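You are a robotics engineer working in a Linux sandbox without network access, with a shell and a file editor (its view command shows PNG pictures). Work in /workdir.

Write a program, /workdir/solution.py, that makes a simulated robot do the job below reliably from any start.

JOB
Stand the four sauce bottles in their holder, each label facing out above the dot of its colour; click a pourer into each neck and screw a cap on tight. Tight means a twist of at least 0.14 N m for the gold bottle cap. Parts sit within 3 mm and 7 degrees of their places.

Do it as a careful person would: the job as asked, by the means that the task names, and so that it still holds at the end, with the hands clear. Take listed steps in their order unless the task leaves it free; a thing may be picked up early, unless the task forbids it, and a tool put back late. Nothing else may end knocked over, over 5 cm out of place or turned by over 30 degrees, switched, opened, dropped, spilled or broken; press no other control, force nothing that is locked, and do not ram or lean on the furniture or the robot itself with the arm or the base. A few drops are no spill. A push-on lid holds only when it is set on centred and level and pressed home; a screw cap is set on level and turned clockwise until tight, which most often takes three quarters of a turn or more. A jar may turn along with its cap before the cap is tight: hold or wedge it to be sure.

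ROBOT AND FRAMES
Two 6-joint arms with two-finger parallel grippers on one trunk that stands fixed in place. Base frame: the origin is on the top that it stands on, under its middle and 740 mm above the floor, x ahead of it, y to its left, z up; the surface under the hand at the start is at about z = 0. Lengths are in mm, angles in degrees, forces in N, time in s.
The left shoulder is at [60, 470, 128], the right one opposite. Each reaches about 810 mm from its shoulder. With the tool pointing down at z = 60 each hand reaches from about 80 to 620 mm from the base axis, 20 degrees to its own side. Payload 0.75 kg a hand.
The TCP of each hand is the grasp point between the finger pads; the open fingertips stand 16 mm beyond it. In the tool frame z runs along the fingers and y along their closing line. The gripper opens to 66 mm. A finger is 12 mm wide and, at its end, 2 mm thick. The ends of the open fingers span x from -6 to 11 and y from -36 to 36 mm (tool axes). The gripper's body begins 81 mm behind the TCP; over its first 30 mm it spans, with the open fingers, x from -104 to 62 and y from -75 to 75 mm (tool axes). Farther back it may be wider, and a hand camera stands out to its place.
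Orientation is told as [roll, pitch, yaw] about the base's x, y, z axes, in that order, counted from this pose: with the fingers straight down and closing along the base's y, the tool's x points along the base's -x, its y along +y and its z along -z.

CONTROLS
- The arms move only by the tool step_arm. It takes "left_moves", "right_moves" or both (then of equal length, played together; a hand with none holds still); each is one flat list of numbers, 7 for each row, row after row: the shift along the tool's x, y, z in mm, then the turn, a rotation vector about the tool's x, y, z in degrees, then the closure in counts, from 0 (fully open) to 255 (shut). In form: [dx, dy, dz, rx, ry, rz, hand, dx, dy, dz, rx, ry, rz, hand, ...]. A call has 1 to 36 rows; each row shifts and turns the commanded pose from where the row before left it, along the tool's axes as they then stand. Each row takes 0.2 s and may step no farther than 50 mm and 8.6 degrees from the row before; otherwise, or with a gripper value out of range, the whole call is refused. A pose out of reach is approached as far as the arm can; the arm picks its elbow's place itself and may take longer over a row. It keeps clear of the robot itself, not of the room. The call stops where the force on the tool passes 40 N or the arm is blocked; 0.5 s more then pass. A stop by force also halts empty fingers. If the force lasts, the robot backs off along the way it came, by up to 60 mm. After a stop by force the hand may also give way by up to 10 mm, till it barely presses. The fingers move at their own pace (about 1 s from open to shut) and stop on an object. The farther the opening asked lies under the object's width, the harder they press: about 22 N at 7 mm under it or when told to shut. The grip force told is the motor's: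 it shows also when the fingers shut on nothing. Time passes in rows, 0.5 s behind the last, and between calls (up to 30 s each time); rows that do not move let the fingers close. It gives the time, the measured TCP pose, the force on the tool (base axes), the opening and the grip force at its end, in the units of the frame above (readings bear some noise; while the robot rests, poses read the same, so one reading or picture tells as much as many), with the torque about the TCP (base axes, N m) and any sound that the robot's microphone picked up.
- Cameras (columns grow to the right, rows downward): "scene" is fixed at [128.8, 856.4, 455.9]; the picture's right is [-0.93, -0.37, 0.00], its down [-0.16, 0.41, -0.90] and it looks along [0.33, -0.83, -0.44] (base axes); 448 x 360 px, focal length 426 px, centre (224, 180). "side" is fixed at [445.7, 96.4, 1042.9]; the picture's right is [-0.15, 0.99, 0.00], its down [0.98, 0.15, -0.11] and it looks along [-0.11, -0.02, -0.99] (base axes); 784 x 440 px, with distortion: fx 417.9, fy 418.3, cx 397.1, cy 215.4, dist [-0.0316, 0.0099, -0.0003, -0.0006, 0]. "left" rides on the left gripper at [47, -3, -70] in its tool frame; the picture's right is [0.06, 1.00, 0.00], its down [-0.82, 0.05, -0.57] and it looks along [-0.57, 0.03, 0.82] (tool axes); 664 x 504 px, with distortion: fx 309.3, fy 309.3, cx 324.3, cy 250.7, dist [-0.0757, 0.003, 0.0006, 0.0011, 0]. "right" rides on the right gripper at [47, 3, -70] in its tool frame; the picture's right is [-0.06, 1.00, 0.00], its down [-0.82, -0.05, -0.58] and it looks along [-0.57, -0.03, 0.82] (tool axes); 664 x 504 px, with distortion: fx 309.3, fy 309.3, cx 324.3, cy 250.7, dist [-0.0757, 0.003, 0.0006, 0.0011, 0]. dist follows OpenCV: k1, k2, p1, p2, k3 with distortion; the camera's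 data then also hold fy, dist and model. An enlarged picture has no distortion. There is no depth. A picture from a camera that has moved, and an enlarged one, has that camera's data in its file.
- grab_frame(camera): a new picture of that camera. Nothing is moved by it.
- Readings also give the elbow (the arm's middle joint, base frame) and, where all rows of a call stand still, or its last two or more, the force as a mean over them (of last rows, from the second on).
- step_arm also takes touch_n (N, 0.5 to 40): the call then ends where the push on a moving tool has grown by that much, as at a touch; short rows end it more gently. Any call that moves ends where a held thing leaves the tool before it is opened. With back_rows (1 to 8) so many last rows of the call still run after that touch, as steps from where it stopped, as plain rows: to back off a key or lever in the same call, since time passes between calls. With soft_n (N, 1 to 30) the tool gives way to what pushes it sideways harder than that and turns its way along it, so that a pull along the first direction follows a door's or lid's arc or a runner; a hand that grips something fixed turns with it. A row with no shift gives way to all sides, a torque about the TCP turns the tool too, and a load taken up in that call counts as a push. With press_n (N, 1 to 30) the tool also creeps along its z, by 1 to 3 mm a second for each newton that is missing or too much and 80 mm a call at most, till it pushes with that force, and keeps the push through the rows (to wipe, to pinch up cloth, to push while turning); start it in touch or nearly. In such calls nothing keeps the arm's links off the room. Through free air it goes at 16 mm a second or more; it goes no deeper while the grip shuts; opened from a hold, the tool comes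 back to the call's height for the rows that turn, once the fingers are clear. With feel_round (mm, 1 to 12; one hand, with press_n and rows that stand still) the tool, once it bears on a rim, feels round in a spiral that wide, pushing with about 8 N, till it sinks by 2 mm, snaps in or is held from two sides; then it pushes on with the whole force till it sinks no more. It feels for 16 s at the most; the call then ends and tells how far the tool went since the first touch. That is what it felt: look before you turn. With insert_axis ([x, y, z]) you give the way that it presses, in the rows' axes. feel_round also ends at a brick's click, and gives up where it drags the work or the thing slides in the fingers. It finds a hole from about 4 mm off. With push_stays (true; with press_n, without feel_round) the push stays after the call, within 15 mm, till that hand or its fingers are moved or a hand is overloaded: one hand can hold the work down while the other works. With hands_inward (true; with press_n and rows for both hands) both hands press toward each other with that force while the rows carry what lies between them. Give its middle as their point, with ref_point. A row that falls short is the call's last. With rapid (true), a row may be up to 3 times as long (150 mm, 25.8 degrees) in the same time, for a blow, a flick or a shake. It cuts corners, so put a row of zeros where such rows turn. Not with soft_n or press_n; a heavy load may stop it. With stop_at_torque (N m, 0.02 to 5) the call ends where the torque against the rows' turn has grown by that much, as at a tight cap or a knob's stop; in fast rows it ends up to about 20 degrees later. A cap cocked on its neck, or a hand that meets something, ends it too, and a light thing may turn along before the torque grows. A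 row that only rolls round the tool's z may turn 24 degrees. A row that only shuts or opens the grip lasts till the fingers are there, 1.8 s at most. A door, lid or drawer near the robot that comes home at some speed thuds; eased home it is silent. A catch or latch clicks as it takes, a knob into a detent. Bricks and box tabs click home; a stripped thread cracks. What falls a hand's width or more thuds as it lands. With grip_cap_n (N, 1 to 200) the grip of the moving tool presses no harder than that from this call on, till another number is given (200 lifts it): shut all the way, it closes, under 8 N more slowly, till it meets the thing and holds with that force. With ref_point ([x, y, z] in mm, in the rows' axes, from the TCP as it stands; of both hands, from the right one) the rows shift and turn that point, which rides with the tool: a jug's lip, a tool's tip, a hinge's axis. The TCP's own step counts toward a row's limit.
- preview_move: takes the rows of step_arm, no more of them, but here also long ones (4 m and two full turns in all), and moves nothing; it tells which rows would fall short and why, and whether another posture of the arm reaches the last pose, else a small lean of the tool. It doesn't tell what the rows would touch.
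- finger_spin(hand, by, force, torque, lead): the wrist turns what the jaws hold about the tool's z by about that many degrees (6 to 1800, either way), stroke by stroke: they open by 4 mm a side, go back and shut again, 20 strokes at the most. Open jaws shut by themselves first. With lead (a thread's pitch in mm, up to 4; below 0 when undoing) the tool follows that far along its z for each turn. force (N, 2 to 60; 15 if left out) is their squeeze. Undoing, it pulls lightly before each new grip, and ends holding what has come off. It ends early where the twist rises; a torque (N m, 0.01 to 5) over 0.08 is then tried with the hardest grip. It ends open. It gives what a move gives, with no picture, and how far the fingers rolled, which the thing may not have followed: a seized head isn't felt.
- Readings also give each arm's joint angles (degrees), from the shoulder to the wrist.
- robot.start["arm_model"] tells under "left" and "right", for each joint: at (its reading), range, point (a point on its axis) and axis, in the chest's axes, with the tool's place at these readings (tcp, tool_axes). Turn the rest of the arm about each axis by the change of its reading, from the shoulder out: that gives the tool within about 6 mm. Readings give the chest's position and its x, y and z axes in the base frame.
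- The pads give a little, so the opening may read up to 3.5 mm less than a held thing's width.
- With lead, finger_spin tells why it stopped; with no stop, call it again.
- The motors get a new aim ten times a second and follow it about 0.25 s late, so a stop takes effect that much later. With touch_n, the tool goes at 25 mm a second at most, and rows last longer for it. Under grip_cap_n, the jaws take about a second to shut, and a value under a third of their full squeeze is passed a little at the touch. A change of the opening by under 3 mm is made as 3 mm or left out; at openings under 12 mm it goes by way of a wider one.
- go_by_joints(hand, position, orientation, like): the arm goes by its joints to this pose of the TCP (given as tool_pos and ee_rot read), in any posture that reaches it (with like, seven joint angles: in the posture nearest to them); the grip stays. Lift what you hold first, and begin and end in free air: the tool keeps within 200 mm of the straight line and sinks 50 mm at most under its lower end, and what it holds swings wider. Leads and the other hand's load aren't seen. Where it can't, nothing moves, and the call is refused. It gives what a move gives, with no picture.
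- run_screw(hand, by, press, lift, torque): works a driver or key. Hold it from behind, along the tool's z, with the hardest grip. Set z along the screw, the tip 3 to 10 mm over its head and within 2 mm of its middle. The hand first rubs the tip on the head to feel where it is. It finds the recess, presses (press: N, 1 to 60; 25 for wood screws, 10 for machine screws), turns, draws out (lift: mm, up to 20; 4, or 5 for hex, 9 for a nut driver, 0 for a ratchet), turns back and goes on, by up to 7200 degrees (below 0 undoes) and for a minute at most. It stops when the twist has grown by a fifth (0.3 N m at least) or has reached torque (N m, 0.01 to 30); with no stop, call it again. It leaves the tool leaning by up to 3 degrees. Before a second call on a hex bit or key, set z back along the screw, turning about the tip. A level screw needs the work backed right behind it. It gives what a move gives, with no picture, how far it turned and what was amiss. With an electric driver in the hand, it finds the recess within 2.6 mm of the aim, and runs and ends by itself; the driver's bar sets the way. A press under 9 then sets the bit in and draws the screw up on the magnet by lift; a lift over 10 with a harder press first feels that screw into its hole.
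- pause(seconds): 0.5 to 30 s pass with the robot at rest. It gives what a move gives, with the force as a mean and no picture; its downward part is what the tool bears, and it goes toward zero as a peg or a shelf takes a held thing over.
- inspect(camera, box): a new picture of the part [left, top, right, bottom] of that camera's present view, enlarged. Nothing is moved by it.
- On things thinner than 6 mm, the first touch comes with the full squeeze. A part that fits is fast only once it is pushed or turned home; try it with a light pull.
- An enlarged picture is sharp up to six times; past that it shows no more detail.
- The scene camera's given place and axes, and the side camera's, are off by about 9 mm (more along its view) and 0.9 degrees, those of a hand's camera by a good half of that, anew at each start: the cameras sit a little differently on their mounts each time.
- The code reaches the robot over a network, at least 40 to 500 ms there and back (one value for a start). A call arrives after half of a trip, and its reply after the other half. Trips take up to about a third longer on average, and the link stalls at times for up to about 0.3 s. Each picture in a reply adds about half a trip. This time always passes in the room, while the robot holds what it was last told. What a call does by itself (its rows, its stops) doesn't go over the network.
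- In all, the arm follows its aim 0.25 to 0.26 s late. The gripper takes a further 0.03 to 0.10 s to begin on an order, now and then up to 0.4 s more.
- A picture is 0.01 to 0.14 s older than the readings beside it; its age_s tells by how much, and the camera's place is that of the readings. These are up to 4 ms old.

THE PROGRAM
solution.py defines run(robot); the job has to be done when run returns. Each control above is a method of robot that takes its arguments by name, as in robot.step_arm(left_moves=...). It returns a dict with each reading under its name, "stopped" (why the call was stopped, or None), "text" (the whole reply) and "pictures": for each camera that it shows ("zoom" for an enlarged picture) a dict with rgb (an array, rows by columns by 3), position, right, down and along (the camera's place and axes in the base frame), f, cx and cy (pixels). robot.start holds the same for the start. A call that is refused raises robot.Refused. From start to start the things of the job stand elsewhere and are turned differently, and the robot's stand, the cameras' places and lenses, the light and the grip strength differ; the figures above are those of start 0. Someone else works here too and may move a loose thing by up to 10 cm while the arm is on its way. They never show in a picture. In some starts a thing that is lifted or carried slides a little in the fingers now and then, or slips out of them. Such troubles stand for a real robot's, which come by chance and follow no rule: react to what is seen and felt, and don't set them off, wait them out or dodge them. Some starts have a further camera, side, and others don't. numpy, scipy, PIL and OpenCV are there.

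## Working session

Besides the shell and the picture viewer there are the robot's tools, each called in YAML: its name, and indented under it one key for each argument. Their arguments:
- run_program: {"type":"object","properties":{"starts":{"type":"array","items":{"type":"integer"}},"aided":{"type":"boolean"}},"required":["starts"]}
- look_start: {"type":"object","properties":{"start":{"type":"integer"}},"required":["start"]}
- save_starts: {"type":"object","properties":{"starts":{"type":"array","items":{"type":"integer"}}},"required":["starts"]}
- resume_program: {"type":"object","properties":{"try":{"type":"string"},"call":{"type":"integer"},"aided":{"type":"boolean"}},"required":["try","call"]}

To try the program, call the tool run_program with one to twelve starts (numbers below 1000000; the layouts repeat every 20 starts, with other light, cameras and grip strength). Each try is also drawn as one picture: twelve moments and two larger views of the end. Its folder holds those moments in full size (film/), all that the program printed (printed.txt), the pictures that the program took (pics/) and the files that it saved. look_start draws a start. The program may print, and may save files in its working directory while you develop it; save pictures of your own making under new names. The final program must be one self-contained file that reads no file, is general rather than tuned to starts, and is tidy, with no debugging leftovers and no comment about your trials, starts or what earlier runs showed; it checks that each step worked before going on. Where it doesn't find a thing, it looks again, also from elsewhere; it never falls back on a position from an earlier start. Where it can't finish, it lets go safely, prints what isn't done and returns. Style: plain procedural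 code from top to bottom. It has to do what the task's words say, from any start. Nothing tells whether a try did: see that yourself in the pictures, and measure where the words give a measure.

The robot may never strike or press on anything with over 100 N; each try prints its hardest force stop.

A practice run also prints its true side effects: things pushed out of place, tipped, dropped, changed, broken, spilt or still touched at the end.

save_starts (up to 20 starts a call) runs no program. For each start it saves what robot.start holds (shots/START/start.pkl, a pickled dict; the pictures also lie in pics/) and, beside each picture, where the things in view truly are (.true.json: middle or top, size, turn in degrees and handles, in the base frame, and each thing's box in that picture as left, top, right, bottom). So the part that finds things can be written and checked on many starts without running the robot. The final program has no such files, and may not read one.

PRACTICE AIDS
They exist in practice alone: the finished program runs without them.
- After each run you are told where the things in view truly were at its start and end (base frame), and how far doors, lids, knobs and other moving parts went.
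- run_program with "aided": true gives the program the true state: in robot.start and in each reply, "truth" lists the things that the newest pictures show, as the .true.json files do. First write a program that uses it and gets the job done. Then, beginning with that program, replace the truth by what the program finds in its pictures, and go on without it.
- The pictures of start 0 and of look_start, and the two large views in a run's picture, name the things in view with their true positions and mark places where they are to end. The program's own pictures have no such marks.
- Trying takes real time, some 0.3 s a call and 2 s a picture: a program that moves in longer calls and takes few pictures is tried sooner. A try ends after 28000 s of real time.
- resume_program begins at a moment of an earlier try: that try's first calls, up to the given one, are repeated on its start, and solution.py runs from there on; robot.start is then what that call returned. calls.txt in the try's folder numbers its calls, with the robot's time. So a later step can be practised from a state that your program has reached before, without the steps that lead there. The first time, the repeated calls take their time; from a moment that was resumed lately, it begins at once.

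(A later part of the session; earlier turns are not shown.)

```bash
cd /workdir && ls . src dev runs && wc -l src/* dev/* && cat src/a_base.py
```

```text
.:
dev
pics
runs
shots
solution.py
src
start0
view

dev:
aid.py
build.py
cal_m9.pkl
common.py
e2.py
e3.py
e4.py
e5.py
e6.py
e7.py
e8.py
f1.py
fing.pkl
kin.py
m1.py
m10.py
m11.py
m2.py
m3.py
m4.py
m5.py
m6.py
m7.py
m8.py
m9.py
ops0.py
poses_004_start3.pkl
poses_005_start11.pkl
poses_005_start16.pkl
poses_005_start4.pkl
spy.py
t1.py
t2.py
t3.py
vis0.py

runs:
002_start0
003_start5
004_start11
004_start16
004_start3
004_start4
005_start11
005_start16
005_start4
006_start15
007_start13
008_start13
009_start13
010_start13
011_start13

src:
a_base.py
b_pic.py
c_move.py
e_plan.py
     137 src/a_base.py
     261 src/b_pic.py
     271 src/c_move.py
      92 src/e_plan.py
      31 dev/aid.py
       7 dev/build.py
       6 dev/cal_m9.pkl
      18 dev/common.py
      27 dev/e2.py
      45 dev/e3.py
      34 dev/e4.py
      81 dev/e5.py
      26 dev/e6.py
      32 dev/e7.py
      54 dev/e8.py
      13 dev/f1.py
   25698 dev/fing.pkl
     100 dev/kin.py
      25 dev/m1.py
      22 dev/m10.py
      31 dev/m11.py
      26 dev/m2.py
      23 dev/m3.py
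      41 dev/m4.py
      20 dev/m5.py
      33 dev/m6.py
      18 dev/m7.py
      23 dev/m8.py
      30 dev/m9.py
      58 dev/ops0.py
    3331 dev/poses_004_start3.pkl
    3368 dev/poses_005_start11.pkl
    3227 dev/poses_005_start16.pkl
    3478 dev/poses_005_start4.pkl
      49 dev/spy.py
      18 dev/t1.py
      29 dev/t2.py
      17 dev/t3.py
     122 dev/vis0.py
   40922 total
"""Stand four sauce bottles in their holder, click a pourer into each neck and screw a cap on.

Lengths are in mm and angles in radians. A pose is a position and a rotation matrix.
"""
from itertools import permutations, product
from types import SimpleNamespace as Record

import cv2
import numpy as np
from scipy.optimize import least_squares
from scipy.spatial.transform import Rotation

DEG = np.pi / 180
UP = np.array([0., 0., 1.])


class Trouble(Exception):
    """A step did not work out."""


# ---------------------------------------------------------------- geometry

def about_z(angle):
    c, s = np.cos(angle), np.sin(angle)
    return np.array([[c, -s, 0], [s, c, 0], [0, 0, 1]])


def about_y(angle):
    c, s = np.cos(angle), np.sin(angle)
    return np.array([[c, 0, s], [0, 1, 0], [-s, 0, c]])


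def turn(vector):
    return cv2.Rodrigues(np.array(vector, float))[0]


def turn_vector(R):
    return Rotation.from_matrix(R).as_rotvec()


def unit(vector):
    return vector / np.maximum(np.linalg.norm(vector, axis=-1, keepdims=True), 1e-9)


def swing(start, end):
    """The smallest rotation that takes one direction into another."""
    axis = np.cross(start, end)
    return turn(unit(axis) * np.arctan2(np.linalg.norm(axis), start @ end))


def wrap(angle, period=2 * np.pi):
    return (angle + period / 2) % period - period / 2


def heading(angle):
    return np.array([np.cos(angle), np.sin(angle), 0.])


def bearing(vector):
    return np.arctan2(vector[1], vector[0])


def apart(a, b):
    """Distance seen from above."""
    return np.hypot(a[0] - b[0], a[1] - b[1])


def downward(yaw, lean=0.):
    """Tool axes: fingers down, camera side toward yaw, leaning about the closing line."""
    return about_z(yaw) @ about_y(lean) @ np.diag([1., -1., -1.])


# ---------------------------------------------------------------- arm model

UPPER_ARM = np.array([59.55, 0., 300.])
FOREARM = 300.
WRIST_TO_TCP = 199.8
STRAIGHT = np.arctan2(UPPER_ARM[0], UPPER_ARM[2])
JOINT_LOW = np.array([-74.5, -95, 31, -120, 20, -168]) * DEG
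JOINT_HIGH = np.array([74.5, 66, 165, 120, 122, 168]) * DEG
READ_AXES = np.diag([-1., 1., -1.])


def forward(arm, q):
    """Tool pose for waist, shoulder, elbow, forearm roll, wrist pitch and wrist roll."""
    upper = about_z(q[0]) @ about_y(q[1])
    fore = upper @ about_y(q[2])
    R = fore @ about_z(q[3]) @ about_y(q[4]) @ about_z(q[5])
    return arm.shoulder + upper @ UPPER_ARM + fore[:, 2] * FOREARM + R[:, 2] * WRIST_TO_TCP, R


def inverse(arm, p, R):
    """Joint angles for a tool pose; the elbow is straight where the pose is too far."""
    wrist = p - R[:, 2] * WRIST_TO_TCP - arm.shoulder
    upper = np.linalg.norm(UPPER_ARM)
    bend = np.arccos(np.clip((wrist @ wrist - upper ** 2 - FOREARM ** 2) / (2 * upper * FOREARM), -1, 1))
    lift = (np.arctan2(np.hypot(wrist[0], wrist[1]), wrist[2]) - STRAIGHT
            - np.arctan2(FOREARM * np.sin(bend), upper + FOREARM * np.cos(bend)))
    rest = (about_z(bearing(wrist)) @ about_y(lift + bend + STRAIGHT)).T @ R
    return np.array([bearing(wrist), lift, bend + STRAIGHT, np.arctan2(rest[1, 2], rest[0, 2]),
                     np.arccos(np.clip(rest[2, 2], -1, 1)), np.arctan2(rest[2, 1], -rest[2, 0])])


def tool_pose(arm, q=None):
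    """The true pose of the tool, now or at the readings q."""
    p, R = forward(arm, (arm.q if q is None else q) + arm.joint_errors)
    return p + arm.foot_error, R


def joints_for(arm, p, R):
    """The readings at which the tool truly has this pose, or None if it is out of reach."""
    q = inverse(arm, p - arm.foot_error, R) - arm.joint_errors
    return q if (q > JOINT_LOW).all() and (q < JOINT_HIGH).all() else None


def read_pose(reply, name):
    R = Rotation.from_euler('xyz', reply[name + '_ee_rot'], degrees=True).as_matrix() @ READ_AXES
    return np.array(reply[name + '_tool_pos'], float), R


def make_arm(robot, name, side):
    arm = Record(robot=robot, name=name, shoulder=np.array([60., 470. * side, 128.]), side=side,
                 joint_errors=np.zeros(6), foot_error=np.zeros(3), command=None, sag=np.zeros(6),
                 opening=66., load=None, table=None)
    take_readings(arm, robot.start)
    p, R = read_pose(robot.start, name)
    picture = robot.start['pictures'][name]
    arm.given_mount = R.T @ (picture['position'] - p), R.T @ camera_axes(picture)
    arm.mount = arm.given_mount
    return arm


def take_readings(arm, reply):
    arm.q = inverse(arm, *read_pose(reply, arm.name))
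    arm.width = reply[arm.name + '_grip_width']
    return reply
```

```bash
cd /workdir && cat src/b_pic.py
```

```text
# ---------------------------------------------------------------- pictures

def camera_axes(picture):
    u, _, vt = np.linalg.svd(np.column_stack([picture['right'], picture['down'], picture['along']]))
    return u @ vt


def make_view(arm, picture, whole=None):
    """A hand camera's picture, with colours relative to the table's.

    An enlarged picture is placed by way of the whole view that it was cut from.
    """
    view = Record(arm=arm, q=arm.q.copy(), f=np.array([picture['f'], picture.get('fy', picture['f'])]),
                  centre=np.array([picture['cx'], picture['cy']]) - .5,
                  dist=np.array(picture.get('dist', np.zeros(5)), float), axes=camera_axes(picture))
    view.aside = np.eye(3) if whole is None else whole.axes.T @ view.axes
    rgb = cv2.GaussianBlur(picture['rgb'].astype('f4'), (0, 0), .7) + 8
    red, blue = tints(rgb)
    if arm.table is None:
        green = (red < -.06) & (blue < -.05) & (blue > -.45) & (rgb[..., 1] > 45)
        arm.table = np.array([np.median(red[green]), 0, np.median(blue[green])], 'f4')
    table = np.hypot(red - arm.table[0], blue - arm.table[2]) < .08
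    level = np.median(rgb[..., 1][table]) if table.mean() > .02 else np.median(rgb[..., 1])
    view.rgb = rgb / (level * np.exp(arm.table))
    place_view(view)
    return view


def place_view(view):
    p, R = tool_pose(view.arm, view.q)
    view.p, view.R = p + R @ view.arm.mount[0], R @ view.arm.mount[1] @ view.aside


def tints(rgb):
    return np.log(rgb[..., 0] / rgb[..., 1]), np.log(rgb[..., 2] / rgb[..., 1])


def to_pixels(view, local):
    """Pixels of points that are given in the camera's axes."""
    depth = np.maximum(local[..., 2], 1e-3)
    x, y = local[..., 0] / depth, local[..., 1] / depth
    r2 = np.minimum(x * x + y * y, 4)
    k1, k2, p1, p2, k3 = view.dist
    radial = 1 + r2 * (k1 + r2 * (k2 + r2 * k3))
    bent = [x * radial + 2 * p1 * x * y + p2 * (r2 + 2 * x * x), y * radial + p1 * (r2 + 2 * y * y) + 2 * p2 * x * y]
    return np.stack(bent, -1) * view.f + view.centre


def project(view, points):
    return to_pixels(view, (points - view.p) @ view.R)


def sample(image, pixels):
    """The image at a two-dimensional array of pixels; NaN outside."""
    return cv2.remap(image, np.clip(pixels, -9, 9999).astype('f4'), None, cv2.INTER_LINEAR,
                     borderMode=cv2.BORDER_CONSTANT, borderValue=(np.nan,) * 3)


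def is_table(rgb):
    return (np.hypot(*tints(rgb)) < .13) & (rgb[..., 1] > .4) & (rgb[..., 1] < 1.5)


def is_wood(rgb):
    red, blue = tints(rgb)
    return (red > .22) & (red < .95) & (blue > -.7) & (blue < 0) & (rgb[..., 1] > .2)


def is_anything(rgb):
    return rgb[..., 1] > 0


def is_dark(rgb):
    return rgb[..., 1] < .8


# ---------------------------------------------------------------- fitting outlines

def line(start, end, count, look):
    """Outline points along a line; seen from the camera, the inside lies on its left."""
    start, end = np.array(start, float), np.array(end, float)
    points = start + np.outer(.06 + .88 * (np.arange(count) + .5) / count, end - start)
    return points, np.tile(unit(end - start), (count, 1)), look


def find_edges(view, points, tangents, look, width):
    """Seek an edge within width pixels of each point; gives its pixel (NaN if none) and normal.

    look holds the colour weights that fall across the edge and a test for either side.
    """
    weights, inside, outside = look
    pixels = project(view, points)
    along = unit(project(view, points + tangents) - pixels)
    normal = np.column_stack([-along[:, 1], along[:, 0]])
    steps = np.arange(-width - 2, width + 2.1, .5)
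    across = pixels[:, None] + normal[:, None] * steps[:, None]
    profile = sum(sample(view.rgb, across + along[:, None] * k) for k in (-1, 0, 1)) / 3
    level = profile @ np.array(weights, float)
    fall = level[:, 2:-4] - level[:, 4:-2]
    before, here, after = fall[:, :-2], fall[:, 1:-1], fall[:, 2:]
    good = (here >= before) & (here >= after) & (here > .04) & inside(profile[:, :-8]) & outside(profile[:, 8:])
    pick = np.arange(len(points)), np.where(good, here, 0).argmax(1)
    shift = steps[4:-4][pick[1]] + .25 * (before - after)[pick] / ((before - 2 * here + after)[pick] - 1e-9)
    return pixels + normal * np.where(good[pick], shift, np.nan)[:, None], normal


def fit_outline(view, outline, p, R, spread, widths):
    """Move a model from the pose p, R until its outline lies on the view's edges.

    spread tells how far it may shift and turn along its own axes. Gives None if too little is seen.
    """
    x, prior = np.zeros(6), np.diag(1 / np.maximum(spread, 1e-5) ** 2)
    for width in widths:
        at, axes = p + R @ x[:3], R @ turn(x[3:])
        parts = [part for part in outline(axes.T @ (view.p - at)) if len(part[0])]
        found = [find_edges(view, at + a @ axes.T, t @ axes.T, look, width) for a, t, look in parts]
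        points, pixels, normal = (np.vstack(items) for items in (list(zip(*parts))[0], *zip(*found)))
        seen = np.isfinite(pixels[:, 0])
        if seen.sum() < 8:
            return None
        points, pixels, normal = points[seen], pixels[seen], normal[seen]

        def misses(x):
            return ((project(view, p + (x[:3] + points @ turn(x[3:]).T) @ R.T) - pixels) * normal).sum(1)

        for _ in range(4):
            miss = misses(x)
            slope = np.array([misses(x + step) - miss for step in np.eye(6) * 1e-4]).T * 1e4
            weighted = slope.T * 4 / (1 + (6 * miss / width) ** 2)
            x = x - np.linalg.solve(weighted @ slope + prior, weighted @ miss + prior @ x)
    close = abs(misses(x)) < .35 * widths[-1]
    return Record(p=p + R @ x[:3], R=R @ turn(x[3:]), view=view, count=close.sum(), share=close.sum() / len(seen),
                  points=points[close], pixels=pixels[close], normal=normal[close])


HOLDER_HALF = np.array([155., 37.])
HOLDER_TOP = 32.
POCKETS = (-111., -37., 37., 111.)
POCKET_HALF = 22.3
POCKET_FLOOR = 10.


def sides(half_x, half_y, x=0.):
    """The sides of a rectangle, counterclockwise: start, end and outward direction."""
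    corners = np.array([[x - half_x, -half_y, 0], [x + half_x, -half_y, 0], [x + half_x, half_y, 0], [x - half_x, half_y, 0]])
    return [(a, b, np.cross(unit(b - a), UP)) for a, b in zip(corners, np.roll(corners, -1, 0))]


def holder_outline(eye):
    rim, crease, parts = ((1, -1, 0), is_wood, is_table), ((0, 1, 0), is_wood, is_wood), []
    for a, b, out in sides(*HOLDER_HALF):
        count, facing = int(np.linalg.norm(b - a) / 5), (eye - a) @ out / eye[2]
        parts.append(line(a + UP * HOLDER_TOP * (facing < 0), b + UP * HOLDER_TOP * (facing < 0), count, rim))
        if facing > .15:
            parts.append(line(a + UP * HOLDER_TOP, b + UP * HOLDER_TOP, count, crease))
    for x in POCKETS:
        for a, b, out in sides(POCKET_HALF, POCKET_HALF, x):
            facing = (a - eye) @ out / eye[2]
            if .18 < facing < 1.5:
                parts.append(line(b + UP * 30, a + UP * 30, 8, crease))
                points, tangents, _ = line(a + UP * POCKET_FLOOR, b + UP * POCKET_FLOOR, 8, crease)
                mouth = points + (eye - points) * 22 / eye[2]
                open_to_view = abs((mouth - (a + b) / 2) @ tangents[0]) < POCKET_HALF - 3
                parts.append((points[open_to_view], tangents[open_to_view], crease))
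    return parts


def finger_outline(eye):
    """The edges of the open fingertips in the tool's axes."""
    look, parts = ((0, -1, 0), is_dark, is_anything), []
    for s in (-1, 1):
        near, far, outer = np.array([8., 33.2 * s, 16]), np.array([-1.7, 33.2 * s, 16]), np.array([8., 35.1 * s, 16])
        rise_far, rise_outer = np.array([-.29, .06 * s, -1]), np.array([.27, .2 * s, -1])
        for a, b in ((outer + 16 * rise_outer, outer + 3 * rise_outer), (near + [-1.5, 0, 0], far + [1.5, 0, 0]),
                     (far + 4 * rise_far, far + 30 * rise_far)):
            parts.append(line(*(a, b)[::s], 9, look))
    return parts


# ---------------------------------------------------------------- maps of the table

CELL = 3.
GRID = np.stack([*np.meshgrid(np.arange(-30, 790, CELL), np.arange(-640, 640, CELL), indexing='ij')], -1)
GRID = np.dstack([GRID, np.zeros(GRID.shape[:2])])


def from_above(view, height, grid=GRID):
    """The view laid onto the level plane at this height, one pixel to a cell of the grid."""
    return sample(view.rgb, project(view, grid + UP * height))


def stencil(yaw, half_x, half_y, size, cell):
    """Which cells round a middle one lie within a turned rectangle."""
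    x, y = (np.indices((2 * size + 1,) * 2) - size) * cell
    return (abs(x * np.cos(yaw) + y * np.sin(yaw)) < half_x) & (abs(y * np.cos(yaw) - x * np.sin(yaw)) < half_y)


def spot_holder(view):
    """The holder's pose in one view: a wooden bar with table all round, fitted to its edges."""
    grid = GRID[::2, ::2]
    plan = from_above(view, HOLDER_TOP - 8, grid)
    wood = is_wood(plan).astype('f4') - is_table(plan)
    best = (0,)
    for yaw in np.arange(0, 180, 5) * DEG:
        inner, outer = (stencil(yaw, *HOLDER_HALF + rim, 32, 2 * CELL) for rim in (0, 24))
        kernel = (inner / inner.sum() - (outer & ~inner) / (outer & ~inner).sum()).astype('f4')
        score = cv2.filter2D(wood, -1, kernel, borderType=cv2.BORDER_CONSTANT)
        if score.max() > best[0]:
            best = score.max(), grid.reshape(-1, 3)[score.argmax()], yaw
    if best[0] < .8:
        return None
    fit = fit_outline(view, holder_outline, best[1], about_z(best[2]), [30, 30, 20, .1, .1, .1], (12, 8, 6, 4, 3, 2, 2))
    return fit if fit and fit.count > 90 and fit.share > .35 else None


# ---------------------------------------------------------------- calibration

def spot_fingers(arm, views):
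    """The fingertips' edges in a blend of views, where they alone stay dark."""
    blend = Record(**vars(views[0]))
    blend.rgb = np.minimum(np.percentile([view.rgb for view in views], 75, axis=0), 1).astype('f4')
    blend.p, blend.R = arm.given_mount
    points, tangents = (np.vstack(items) for items in list(zip(*finger_outline(None)))[:2])
    inward = unit(np.cross(unit(blend.p - points), tangents))
    shifts = np.array(list(product(np.arange(-21, 22, 1.5), np.arange(-15, 16, 1.5), np.arange(-18, 19, 3.))))
    inside, outside = (sample(blend.rgb, project(blend, shifts[:, None] + points + inward * s)) for s in (1.2, -1.2))
    shift = shifts[np.nansum((outside - inside)[..., 1], 1).argmax()]
    fit = fit_outline(blend, finger_outline, shift, np.eye(3), [5, 5, 8, .01, .01, .01], (8, 6, 4, 3, 2))
    return fit if fit and fit.share > .6 else None


def adjust_arms(arms, fits, fingers):
    """Find the joint and camera errors that bring all fits of the holder into one pose.

    Gives the holder's place, its yaw and how many pixels each fit is then off.
    """
    yaw = bearing(max(fits, key=lambda fit: fit.count).R[:, 0])
    place = np.median([fit.p for fit in fits], 0)
    flips = [about_z(np.pi * (fit.R[:, 0] @ heading(yaw) < 0)) for fit in fits]
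    spread = np.r_[np.array([1.5, .6, .6, 4, 3, 4, .5, .5, .5]) * DEG, 7, 7, 7, 4, 4, 3]

    def misses(x):
        for arm, own in zip(arms, x[3:].reshape(2, -1) * spread):
            arm.joint_errors, arm.foot_error = own[:6], own[12:]
            arm.mount = arm.given_mount[0] + own[9:12], turn(own[6:9]) @ arm.given_mount[1]
        at, axes, result = np.r_[place[:2] + x[:2] * 50, 0], about_z(yaw + x[2] * .1), []
        for fit, flip in zip(fits, flips):
            place_view(fit.view)
            result.append(((project(fit.view, at + fit.points[::3] @ (axes @ flip).T) - fit.pixels[::3]) * fit.normal[::3]).sum(1))
        for arm, fit in zip(arms, fingers):
            if fit:
                fit.view.p, fit.view.R = arm.mount
                result.append(((project(fit.view, fit.points) - fit.pixels) * fit.normal).sum(1))
        return result

    x = np.zeros(3 + 2 * len(spread))
    for loss in ('soft_l1', 'cauchy'):
        x = least_squares(lambda x: np.concatenate(misses(x) + [x * .7]), x, loss=loss, f_scale=1.5, max_nfev=25).x
    off = np.array([np.median(abs(miss)) for miss in misses(x)[:len(fits)]])
    return np.r_[place[:2] + x[:2] * 50, 0], yaw + x[2] * .1, off
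```

```bash
cd /workdir && cat src/c_move.py src/e_plan.py
```

```text
# ---------------------------------------------------------------- room

# Each kind is a stack of upright boxes: half length, half width, corner radius, top.
SHAPES = {'holder': [(155, 37, 0, 32)], 'bottle': [(21.5, 21.5, 3, 86), (16, 16, 16, 104)],
          'cap': [(16.5, 16.5, 16.5, 32)], 'pourer': [(13, 13, 13, 12), (7, 7, 7, 23)], 'post': [(50, 50, 50, 900)]}
LEAFLET_HALF, LEAFLET_TOP, LEAFLET_LEAN = 210., 265., 160.
HAND_BOXES = [((-22, 25), (-75, 75), (-104, -76)), ((25, 64), (-12, 12), (-94, -66)),
              ((-122, -20), (-25, 25), (-142, -94)), ((-40, 35), (-28, 28), (-235, -104))]
HAND_BODY = np.array([point for box in HAND_BOXES for point in
                      product(*(np.linspace(low, high, 2 + int((high - low) / 26)) for low, high in box))])
TRAVEL_HEIGHT = 165.


def make_thing(kind, p, yaw=0.):
    return Record(kind=kind, p=np.array(p, float), yaw=yaw)


def hand_points(opening):
    rise, across, out, side = np.array(list(product((0, 10, 22, 36, 50, 65, 82), (-1, 0, 1), (0, 1), (-1, 1)))).T
    width = opening / 2 + np.where(out, 2 + np.minimum(.39 * rise, 26), .06 * rise)
    return np.vstack([HAND_BODY, np.column_stack([3 + across * np.minimum(5 + .28 * rise, 26), side * width, 16 - rise])])


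def gap_to(thing, points):
    """How far each point is from a thing."""
    x, y, z = ((points - thing.p) @ about_z(thing.yaw)).T
    if thing.kind == 'leaflet':
        face = (z * LEAFLET_LEAN - x * LEAFLET_TOP) / np.hypot(LEAFLET_LEAN, LEAFLET_TOP)
        return np.max([abs(y) - LEAFLET_HALF, face, z - LEAFLET_TOP], 0) - 6
    gaps = []
    for half_x, half_y, radius, top in SHAPES[thing.kind]:
        dx, dy = abs(x) - half_x + radius, abs(y) - half_y + radius
        side = np.hypot(np.maximum(dx, 0), np.maximum(dy, 0)) + np.minimum(np.maximum(dx, dy), 0) - radius
        gaps.append(np.hypot(np.maximum(side, 0), np.maximum(z - top, 0)) + np.minimum(np.maximum(side, z - top), 0))
    return np.min(gaps, 0)


def room_for(points, things):
    return min(gap_to(thing, points).min() for thing in things)


def load_points(arm):
    """Points round the foot of what the hand holds, in the tool's axes."""
    if arm.load is None:
        return np.zeros((0, 3))
    half_x, half_y = SHAPES[arm.load.kind][0][:2]
    return arm.grip.p + np.array(list(product((-half_x, 0, half_x), (-half_y, 0, half_y), (0,)))) @ arm.grip.R.T


def room_along(job, arm, path, opening, spare=()):
    """The least gap between the hand with its load and anything not spared, over a list of readings."""
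    shape = np.vstack([hand_points(opening), load_points(arm)])
    points = np.vstack([p + shape @ R.T for p, R in (tool_pose(arm, q) for q in path)])
    others = [thing for thing in job.things if not any(thing is other for other in (arm.load, *spare))]
    return room_for(points, others)


# ---------------------------------------------------------------- moving

FRICTION = np.array([.2, 1., .6, .3, .4, .3]) * DEG
FAST, SLOW = 40., 9.


def closure(opening):
    return float(np.clip(255 * (1 - opening / 66), 0, 255))


def step(arm, rows, **options):
    moves = [float(value) for row in rows for value in (*row, closure(arm.opening))]
    reply = take_readings(arm, arm.robot.step_arm(**{arm.name + '_moves': moves}, **options))
    if reply['stopped'] or options or any('out of reach' in key for key in reply):
        arm.command = None
    return reply


def set_opening(arm, opening):
    arm.opening = opening
    return step(arm, np.zeros((2, 6)))


def subdivide(path, limit):
    """The same way through joint space in steps of limited size."""
    result = [path[0]]
    for a, b in zip(path, path[1:]):
        result += list(np.linspace(a, b, 2 + int(abs(b - a).max() / limit))[1:])
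    return np.array(result)


def rows_through(arm, commands, speed):
    """Rows that lead through these joint commands, starting and ending gently."""
    commands = subdivide(commands, 2 * DEG)

    def rows_between(angles):
        poses = [forward(arm, q) for q in angles]
        return np.array([[*R.T @ (p2 - p), *turn_vector(R.T @ R2) / DEG] for (p, R), (p2, R2) in zip(poses, poses[1:])])

    fine = rows_between(commands)
    cost = np.maximum(np.linalg.norm(fine[:, :3], axis=1) / speed, np.linalg.norm(fine[:, 3:], axis=1) / min(8, speed / 2))
    cost = np.r_[0, np.cumsum(cost + 1e-6)]
    shares = np.r_[.5, np.ones(int(np.ceil(max(cost[-1] - 1, 0)))), .5]
    marks = np.r_[0, np.cumsum(shares)] * cost[-1] / shares.sum()
    return rows_between(np.column_stack([np.interp(marks, cost, joint) for joint in commands.T]))


def follow(arm, path, speed=FAST):
    """Lead the arm through a list of readings; the command runs ahead of each joint by its friction."""
    known = arm.command is not None
    commands, last, driven = [arm.command if known else arm.q + arm.sag], arm.q, np.zeros(6, bool)
    for q in path:
        moving = abs(q - last) > .03 * DEG
        commands.append(q + np.where(moving, arm.sag + FRICTION * np.sign(q - last), commands[-1] - last))
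        commands[-1][2] = max(commands[-1][2], STRAIGHT + 16.5 * DEG)
        last, driven = q, driven | moving
    rows = np.vstack([rows_through(arm, commands, speed), np.zeros((1, 6))])
    arm.command = commands[-1] if known else None
    for first in range(0, len(rows), 36):
        reply = step(arm, rows[first:first + 36])
        if reply['stopped']:
            raise Trouble(f'the {arm.name} arm was stopped: {reply["stopped"]}')
    if arm.command is not None:
        arm.sag = np.clip(arm.sag + driven * (last - arm.q), -2.5 * DEG, 2.5 * DEG)
    return reply


def find_command(arm):
    """After a feeling move the arm's aim is unknown; a move by joints in free air sets it anew."""
    if arm.command is None:
        command = np.clip(arm.q + arm.sag, JOINT_LOW - DEG, JOINT_HIGH + DEG)
        p, R = forward(arm, command)
        angles = Rotation.from_matrix(R @ READ_AXES).as_euler('xyz', degrees=True)
        like = np.insert(command * [-arm.side, 1, 1, -arm.side, 1, -arm.side] / DEG, 2, 0)
        take_readings(arm, arm.robot.go_by_joints(hand=arm.name, position=p.tolist(), orientation=angles.tolist(),
                                                  like=like.tolist()))
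        arm.command = command


def joints_leaning(arm, p, R, most):
    """Readings for a pose, leaning the fingers outward by up to most where it is too far."""
    axis = np.cross(unit((p - arm.shoulder) * [1, 1, 0]), UP)
    for lean in np.arange(0, most + 1e-6, DEG):
        q = joints_for(arm, p, turn(axis * lean) @ R)
        if q is not None:
            return q
    return None


def straight(arm, start, end, R, most=0.):
    """Readings along a straight line, or None if part of it is out of reach."""
    path = [joints_leaning(arm, p, R, most) for p in np.linspace(start, end, 2 + int(np.linalg.norm(end - start) / 15))]
    return None if any(q is None for q in path) else path


def rise(job, arm):
    """Go straight up till the fingers and their load clear everything on the table."""
    p, R = tool_pose(arm)
    lowest = (p + np.vstack([hand_points(66), load_points(arm)]) @ R.T)[:, 2].min()
    if lowest < TRAVEL_HEIGHT - 15:
        axis, path = np.cross(unit((p - arm.shoulder) * [1, 1, 0]), UP), []
        for height in np.linspace(0, TRAVEL_HEIGHT - lowest, 2 + int((TRAVEL_HEIGHT - lowest) / 15))[1:]:
            for lean in np.arange(30) * DEG:
                q = inverse(arm, p + UP * height - arm.foot_error, turn(axis * lean) @ R) - arm.joint_errors
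                if q[2] > min(JOINT_LOW[2], arm.q[2]):
                    break
            path.append(q)
        follow(arm, path, FAST / 2)
    find_command(arm)


def travel(job, arm, path):
    """Go high up to the start of a list of readings, past the leaflet if need be, and then along it."""
    rise(job, arm)

    def drawn_in(q):
        return np.r_[q[0], -8 * DEG, 82 * DEG, 0, 100 * DEG, q[5]]

    here, there = arm.q, path[0]
    ways = [[there], [drawn_in((here + there) / 2), there], [drawn_in(here), drawn_in(there), there]]
    rooms = [min(room_along(job, arm, subdivide([here] + way, 4 * DEG), 66), 20) for way in ways]
    way = ways[int(np.argmax(np.array(rooms) - [0, 2, 4]))]
    follow(arm, list(subdivide([here] + way, 10 * DEG)[1:]) + list(path[1:]))


def park(job, arm):
    goal = joints_for(arm, arm.shoulder + [270, 10 * arm.side, 172], downward(np.pi))
    if abs(goal - arm.q)[:3].max() > 8 * DEG:
        travel(job, arm, [goal])


def settle(arm, p, R, tolerance, tries=5):
    """Bring the tool to a pose by small corrections; gives how far the fingertips are still off."""
    goal = joints_for(arm, p, R)
    if goal is None:
        raise Trouble(f'a place is out of the {arm.name} arm\'s reach')
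    for attempt in range(tries + 1):
        at, axes = tool_pose(arm)
        miss = at + 20 * axes[:, 2] - p - 20 * R[:, 2]
        if attempt == tries or (np.hypot(*miss[:2]) < tolerance and abs(miss[2]) < 2 * tolerance
                                and np.linalg.norm(turn_vector(R.T @ axes)) < 1.2 * DEG):
            return miss
        needed = abs(goal - arm.q) * [500, 500, 400, 200, 200, 60] > tolerance / 2
        follow(arm, [np.where(needed, goal, arm.q)], SLOW)


# ---------------------------------------------------------------- looking

CLEAR_RAY = np.array([-np.sin(11 * DEG), 0, np.cos(11 * DEG)])


def snap(job, arm):
    view = make_view(arm, arm.robot.grab_frame(camera=arm.name)['pictures'][arm.name])
    job.views.append(view)
    return view


def viewpoint(job, arm, target, eye, yaws):
    """Readings that put the camera at eye with the target clear of the fingers, for the first yaw that works."""
    for yaw in yaws:
        R = swing(downward(yaw) @ CLEAR_RAY, unit(target - eye)) @ downward(yaw)
        q = joints_for(arm, eye - R @ arm.mount[0], R)
        if q is not None and q[4] > 35 * DEG and room_along(job, arm, [q], 66) > 25:
            return q
    return None


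def look_down(job, arm, target, distance, yaws, aside=0., slant=0.):
    """Take a picture of a place from above, or from nearer the shoulder where that is out of reach."""
    toward = unit((arm.shoulder - target) * [1, 1, 0])
    inward = heading(-arm.side * JOINT_HIGH[0] + arm.side * np.pi / 2)
    for slope, shift in sorted(product(np.arange(slant, 1.7, .1), np.arange(0, 1, .2)), key=sum):
        eye = target + distance * unit(UP + toward * slope + np.cross(UP, toward) * aside + inward * shift)
        eye = target + (eye - target) * max(1, (TRAVEL_HEIGHT + 90 - target[2]) / (eye - target)[2])
        q = viewpoint(job, arm, target, eye, yaws)
        if q is not None:
            travel(job, arm, [q])
            return snap(job, arm)
    return None


def survey(job):
    """Look the table over with both hands and calibrate them on the holder."""
    fits = []
    for arm in job.arms:
        find_command(arm)
    for arm in job.arms[::-1]:
        park(job, arm)
    for arm in job.arms:
        for x, y in ((130, 330), (130, 80), (340, 80), (560, 80), (560, 380), (340, 380)):
            view = look_down(job, arm, np.array([x, y * arm.side, 0.]), 400, [np.pi], slant=.35 * (x > 500))
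            fits.append(view and spot_holder(view))
        park(job, arm)
    fits = [fit for fit in fits if fit]
    if not fits:
        raise Trouble('the holder was not found')
    rough = max(fits, key=lambda fit: fit.count)
    place, across = np.median([fit.p for fit in fits], 0) * [1, 1, 0], bearing(rough.R[:, 1])
    for arm in job.arms:
        own = across + np.pi * (heading(across) @ (place - arm.shoulder) > 0)
        for distance, aside, slant, twist in ((270, -.45, 0, 0), (260, 0, .6, 0), (270, .45, 0, 0), (270, 0, 0, np.pi)):
            view = look_down(job, arm, place, distance, own + twist + np.array([0, .4, -.4, .8, -.8]), aside, slant)
            fits.append(view and spot_holder(view))
        park(job, arm)
    fits = [fit for fit in fits if fit]
    fingers = [spot_fingers(arm, [view for view in job.views if view.arm is arm]) for arm in job.arms]
    place, yaw, off = adjust_arms(job.arms, fits, fingers)
    for view in job.views:
        place_view(view)
    job.holder = make_thing('holder', place, yaw)
    job.things.append(job.holder)
    note('survey', place, yaw / DEG, off, [fit.view.arm.name[0] for fit in fits], [f and f.share for f in fingers])


# ---------------------------------------------------------------- planning grips

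# For each kind: the fingertips' height above its foot, its place along the tool's x, its width there,
# the opening to come down with, and how far above the grip the first and the last look are taken.
HOLDS = {'bottle': Record(height=50, ahead=3., width=43, opening=64, far=100, near=45),
         'cap': Record(height=12, ahead=1., width=33, opening=54, far=90, near=30),
         'pourer': Record(height=13.5, ahead=2.5, width=14, opening=40, far=90, near=25),
         'holder': Record(height=16, ahead=3., width=29.4, opening=48, far=130, near=30)}
ALL_ROUND = np.arange(0, 360, 15) * DEG
LEANS = np.array([0, -8, 8, -15, 15, -22, 22, -30, 30, -38, 38]) * DEG


def make_grip(kind, lean=0., quarter=0, along=0.):
    """A way to hold a thing, told as the pose of its foot in the tool's axes."""
    hold, R = HOLDS[kind], downward(quarter * np.pi / 2, lean)
    return Record(p=[hold.ahead, 0, 11] - R.T @ [along, 0, hold.height + 5], R=R.T)


def hand_pose(grip, p, yaw):
    """Where the tool is when the thing that it holds stands at p, turned by yaw."""
    R = about_z(yaw) @ grip.R.T
    return p - R @ grip.p, R


def way_down(arm, grip, p, yaw, back=0.):
    """Readings from travelling height down to back short of a grip, or None if that is out of reach."""
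    at, R = hand_pose(grip, p, yaw)
    if joints_for(arm, at, R) is None:
        return None
    end = at - R[:, 2] * back
    lowest = (end + np.vstack([hand_points(66), load_points(arm)]) @ R.T)[:, 2].min()
    return straight(arm, end + UP * max(TRAVEL_HEIGHT - lowest, 1), end, R, 28 * DEG)


def rate_grip(job, arm, kind, grip, p, yaw, spare, rise=25.):
    """What it costs to have the hand at this grip; infinite if it cannot be there."""
    at, R = hand_pose(grip, p, yaw)
    q, hold = joints_for(arm, at, R), HOLDS[kind]
    if q is None or abs(q[5]) > JOINT_HIGH[5] - 8 * DEG or joints_for(arm, at + UP * rise, R) is None:
        return np.inf
    ways = way_down(arm, grip, p, yaw), way_down(arm, grip, p, yaw, hold.far)
    if ways[0] is None or ways[1] is None:
        return np.inf
    room = min(room_along(job, arm, ways[0], hold.opening, spare), room_along(job, arm, ways[1], 66, spare),
               (at + HAND_BODY @ R.T)[:, 2].min() - 10)
    return np.inf if room < 3 else 60 / min(room, 30) + abs(q[5]) / 2


def best_yaw(job, arm, kind, grip, p, yaws, spare, rise=25.):
    return min((rate_grip(job, arm, kind, grip, p, yaw, spare, rise), yaw) for yaw in yaws)


def ways_to_pick(job, arm, thing, lean):
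    """The grips with this lean that can take a thing, cheapest first: cost, grip and the thing's yaw."""
    quarters, yaws = (range(4), [thing.yaw]) if thing.kind == 'bottle' else ([0], ALL_ROUND)
    ways = []
    for quarter in quarters:
        grip = make_grip(thing.kind, lean, quarter)
        cost, yaw = best_yaw(job, arm, thing.kind, grip, thing.p, yaws, [thing])
        if cost < np.inf:
            ways.append((cost, grip, yaw))
    return sorted(ways, key=lambda way: way[0])


def reaches(arm, p, height=160., margin=0.):
    """Whether the arm can point straight down over a place."""
    q = inverse(arm, np.r_[p[:2], height] - arm.foot_error, downward(0)) - arm.joint_errors
    out = np.r_[p[:2], height] + unit((p - arm.shoulder) * [1, 1, 0]) * margin
    return (abs(q[0]) < JOINT_HIGH[0] - margin / apart(p, arm.shoulder)
            and joints_for(arm, out, downward(bearing(arm.shoulder - p))) is not None)


def plan_relay(job, thing, takers):
    """A way to set a thing down where one of the takers can grip it from straight above."""
    spots = GRID[::7, ::7].reshape(-1, 3)
    others = [other for other in job.things if other is not thing]
    gaps = np.min([gap_to(other, spots + UP * 10) for other in others], 0)
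    keep = (gaps > 48) & (spots[:, 0] > 120) & (spots[:, 0] < 480) & (abs(spots[:, 1]) < 420)
    spots = [(spot, gap) for spot, gap in zip(spots[keep], gaps[keep])
             if apart(spot, thing.p) > 30 and any(reaches(taker, spot, 130, 12) for taker in takers)]
    for lean, arm in product(LEANS, job.arms):
        for _, grip, yaw in ways_to_pick(job, arm, thing, lean)[:2]:
            span = 575 + WRIST_TO_TCP * abs(np.sin(lean))
            near = sorted((item for item in spots if apart(item[0], arm.shoulder) < span), key=lambda item:
                          max(apart(item[0], arm.shoulder), 450) + .1 * apart(item[0], thing.p) - 2 * min(item[1], 80))
            for spot, _ in near[:12]:
                cost, new_yaw = best_yaw(job, arm, thing.kind, grip, spot, ALL_ROUND, [thing])
                if cost < 8:
                    return arm, grip, yaw, spot, new_yaw
    raise Trouble(f'no way was found to fetch a {thing.kind}')
```

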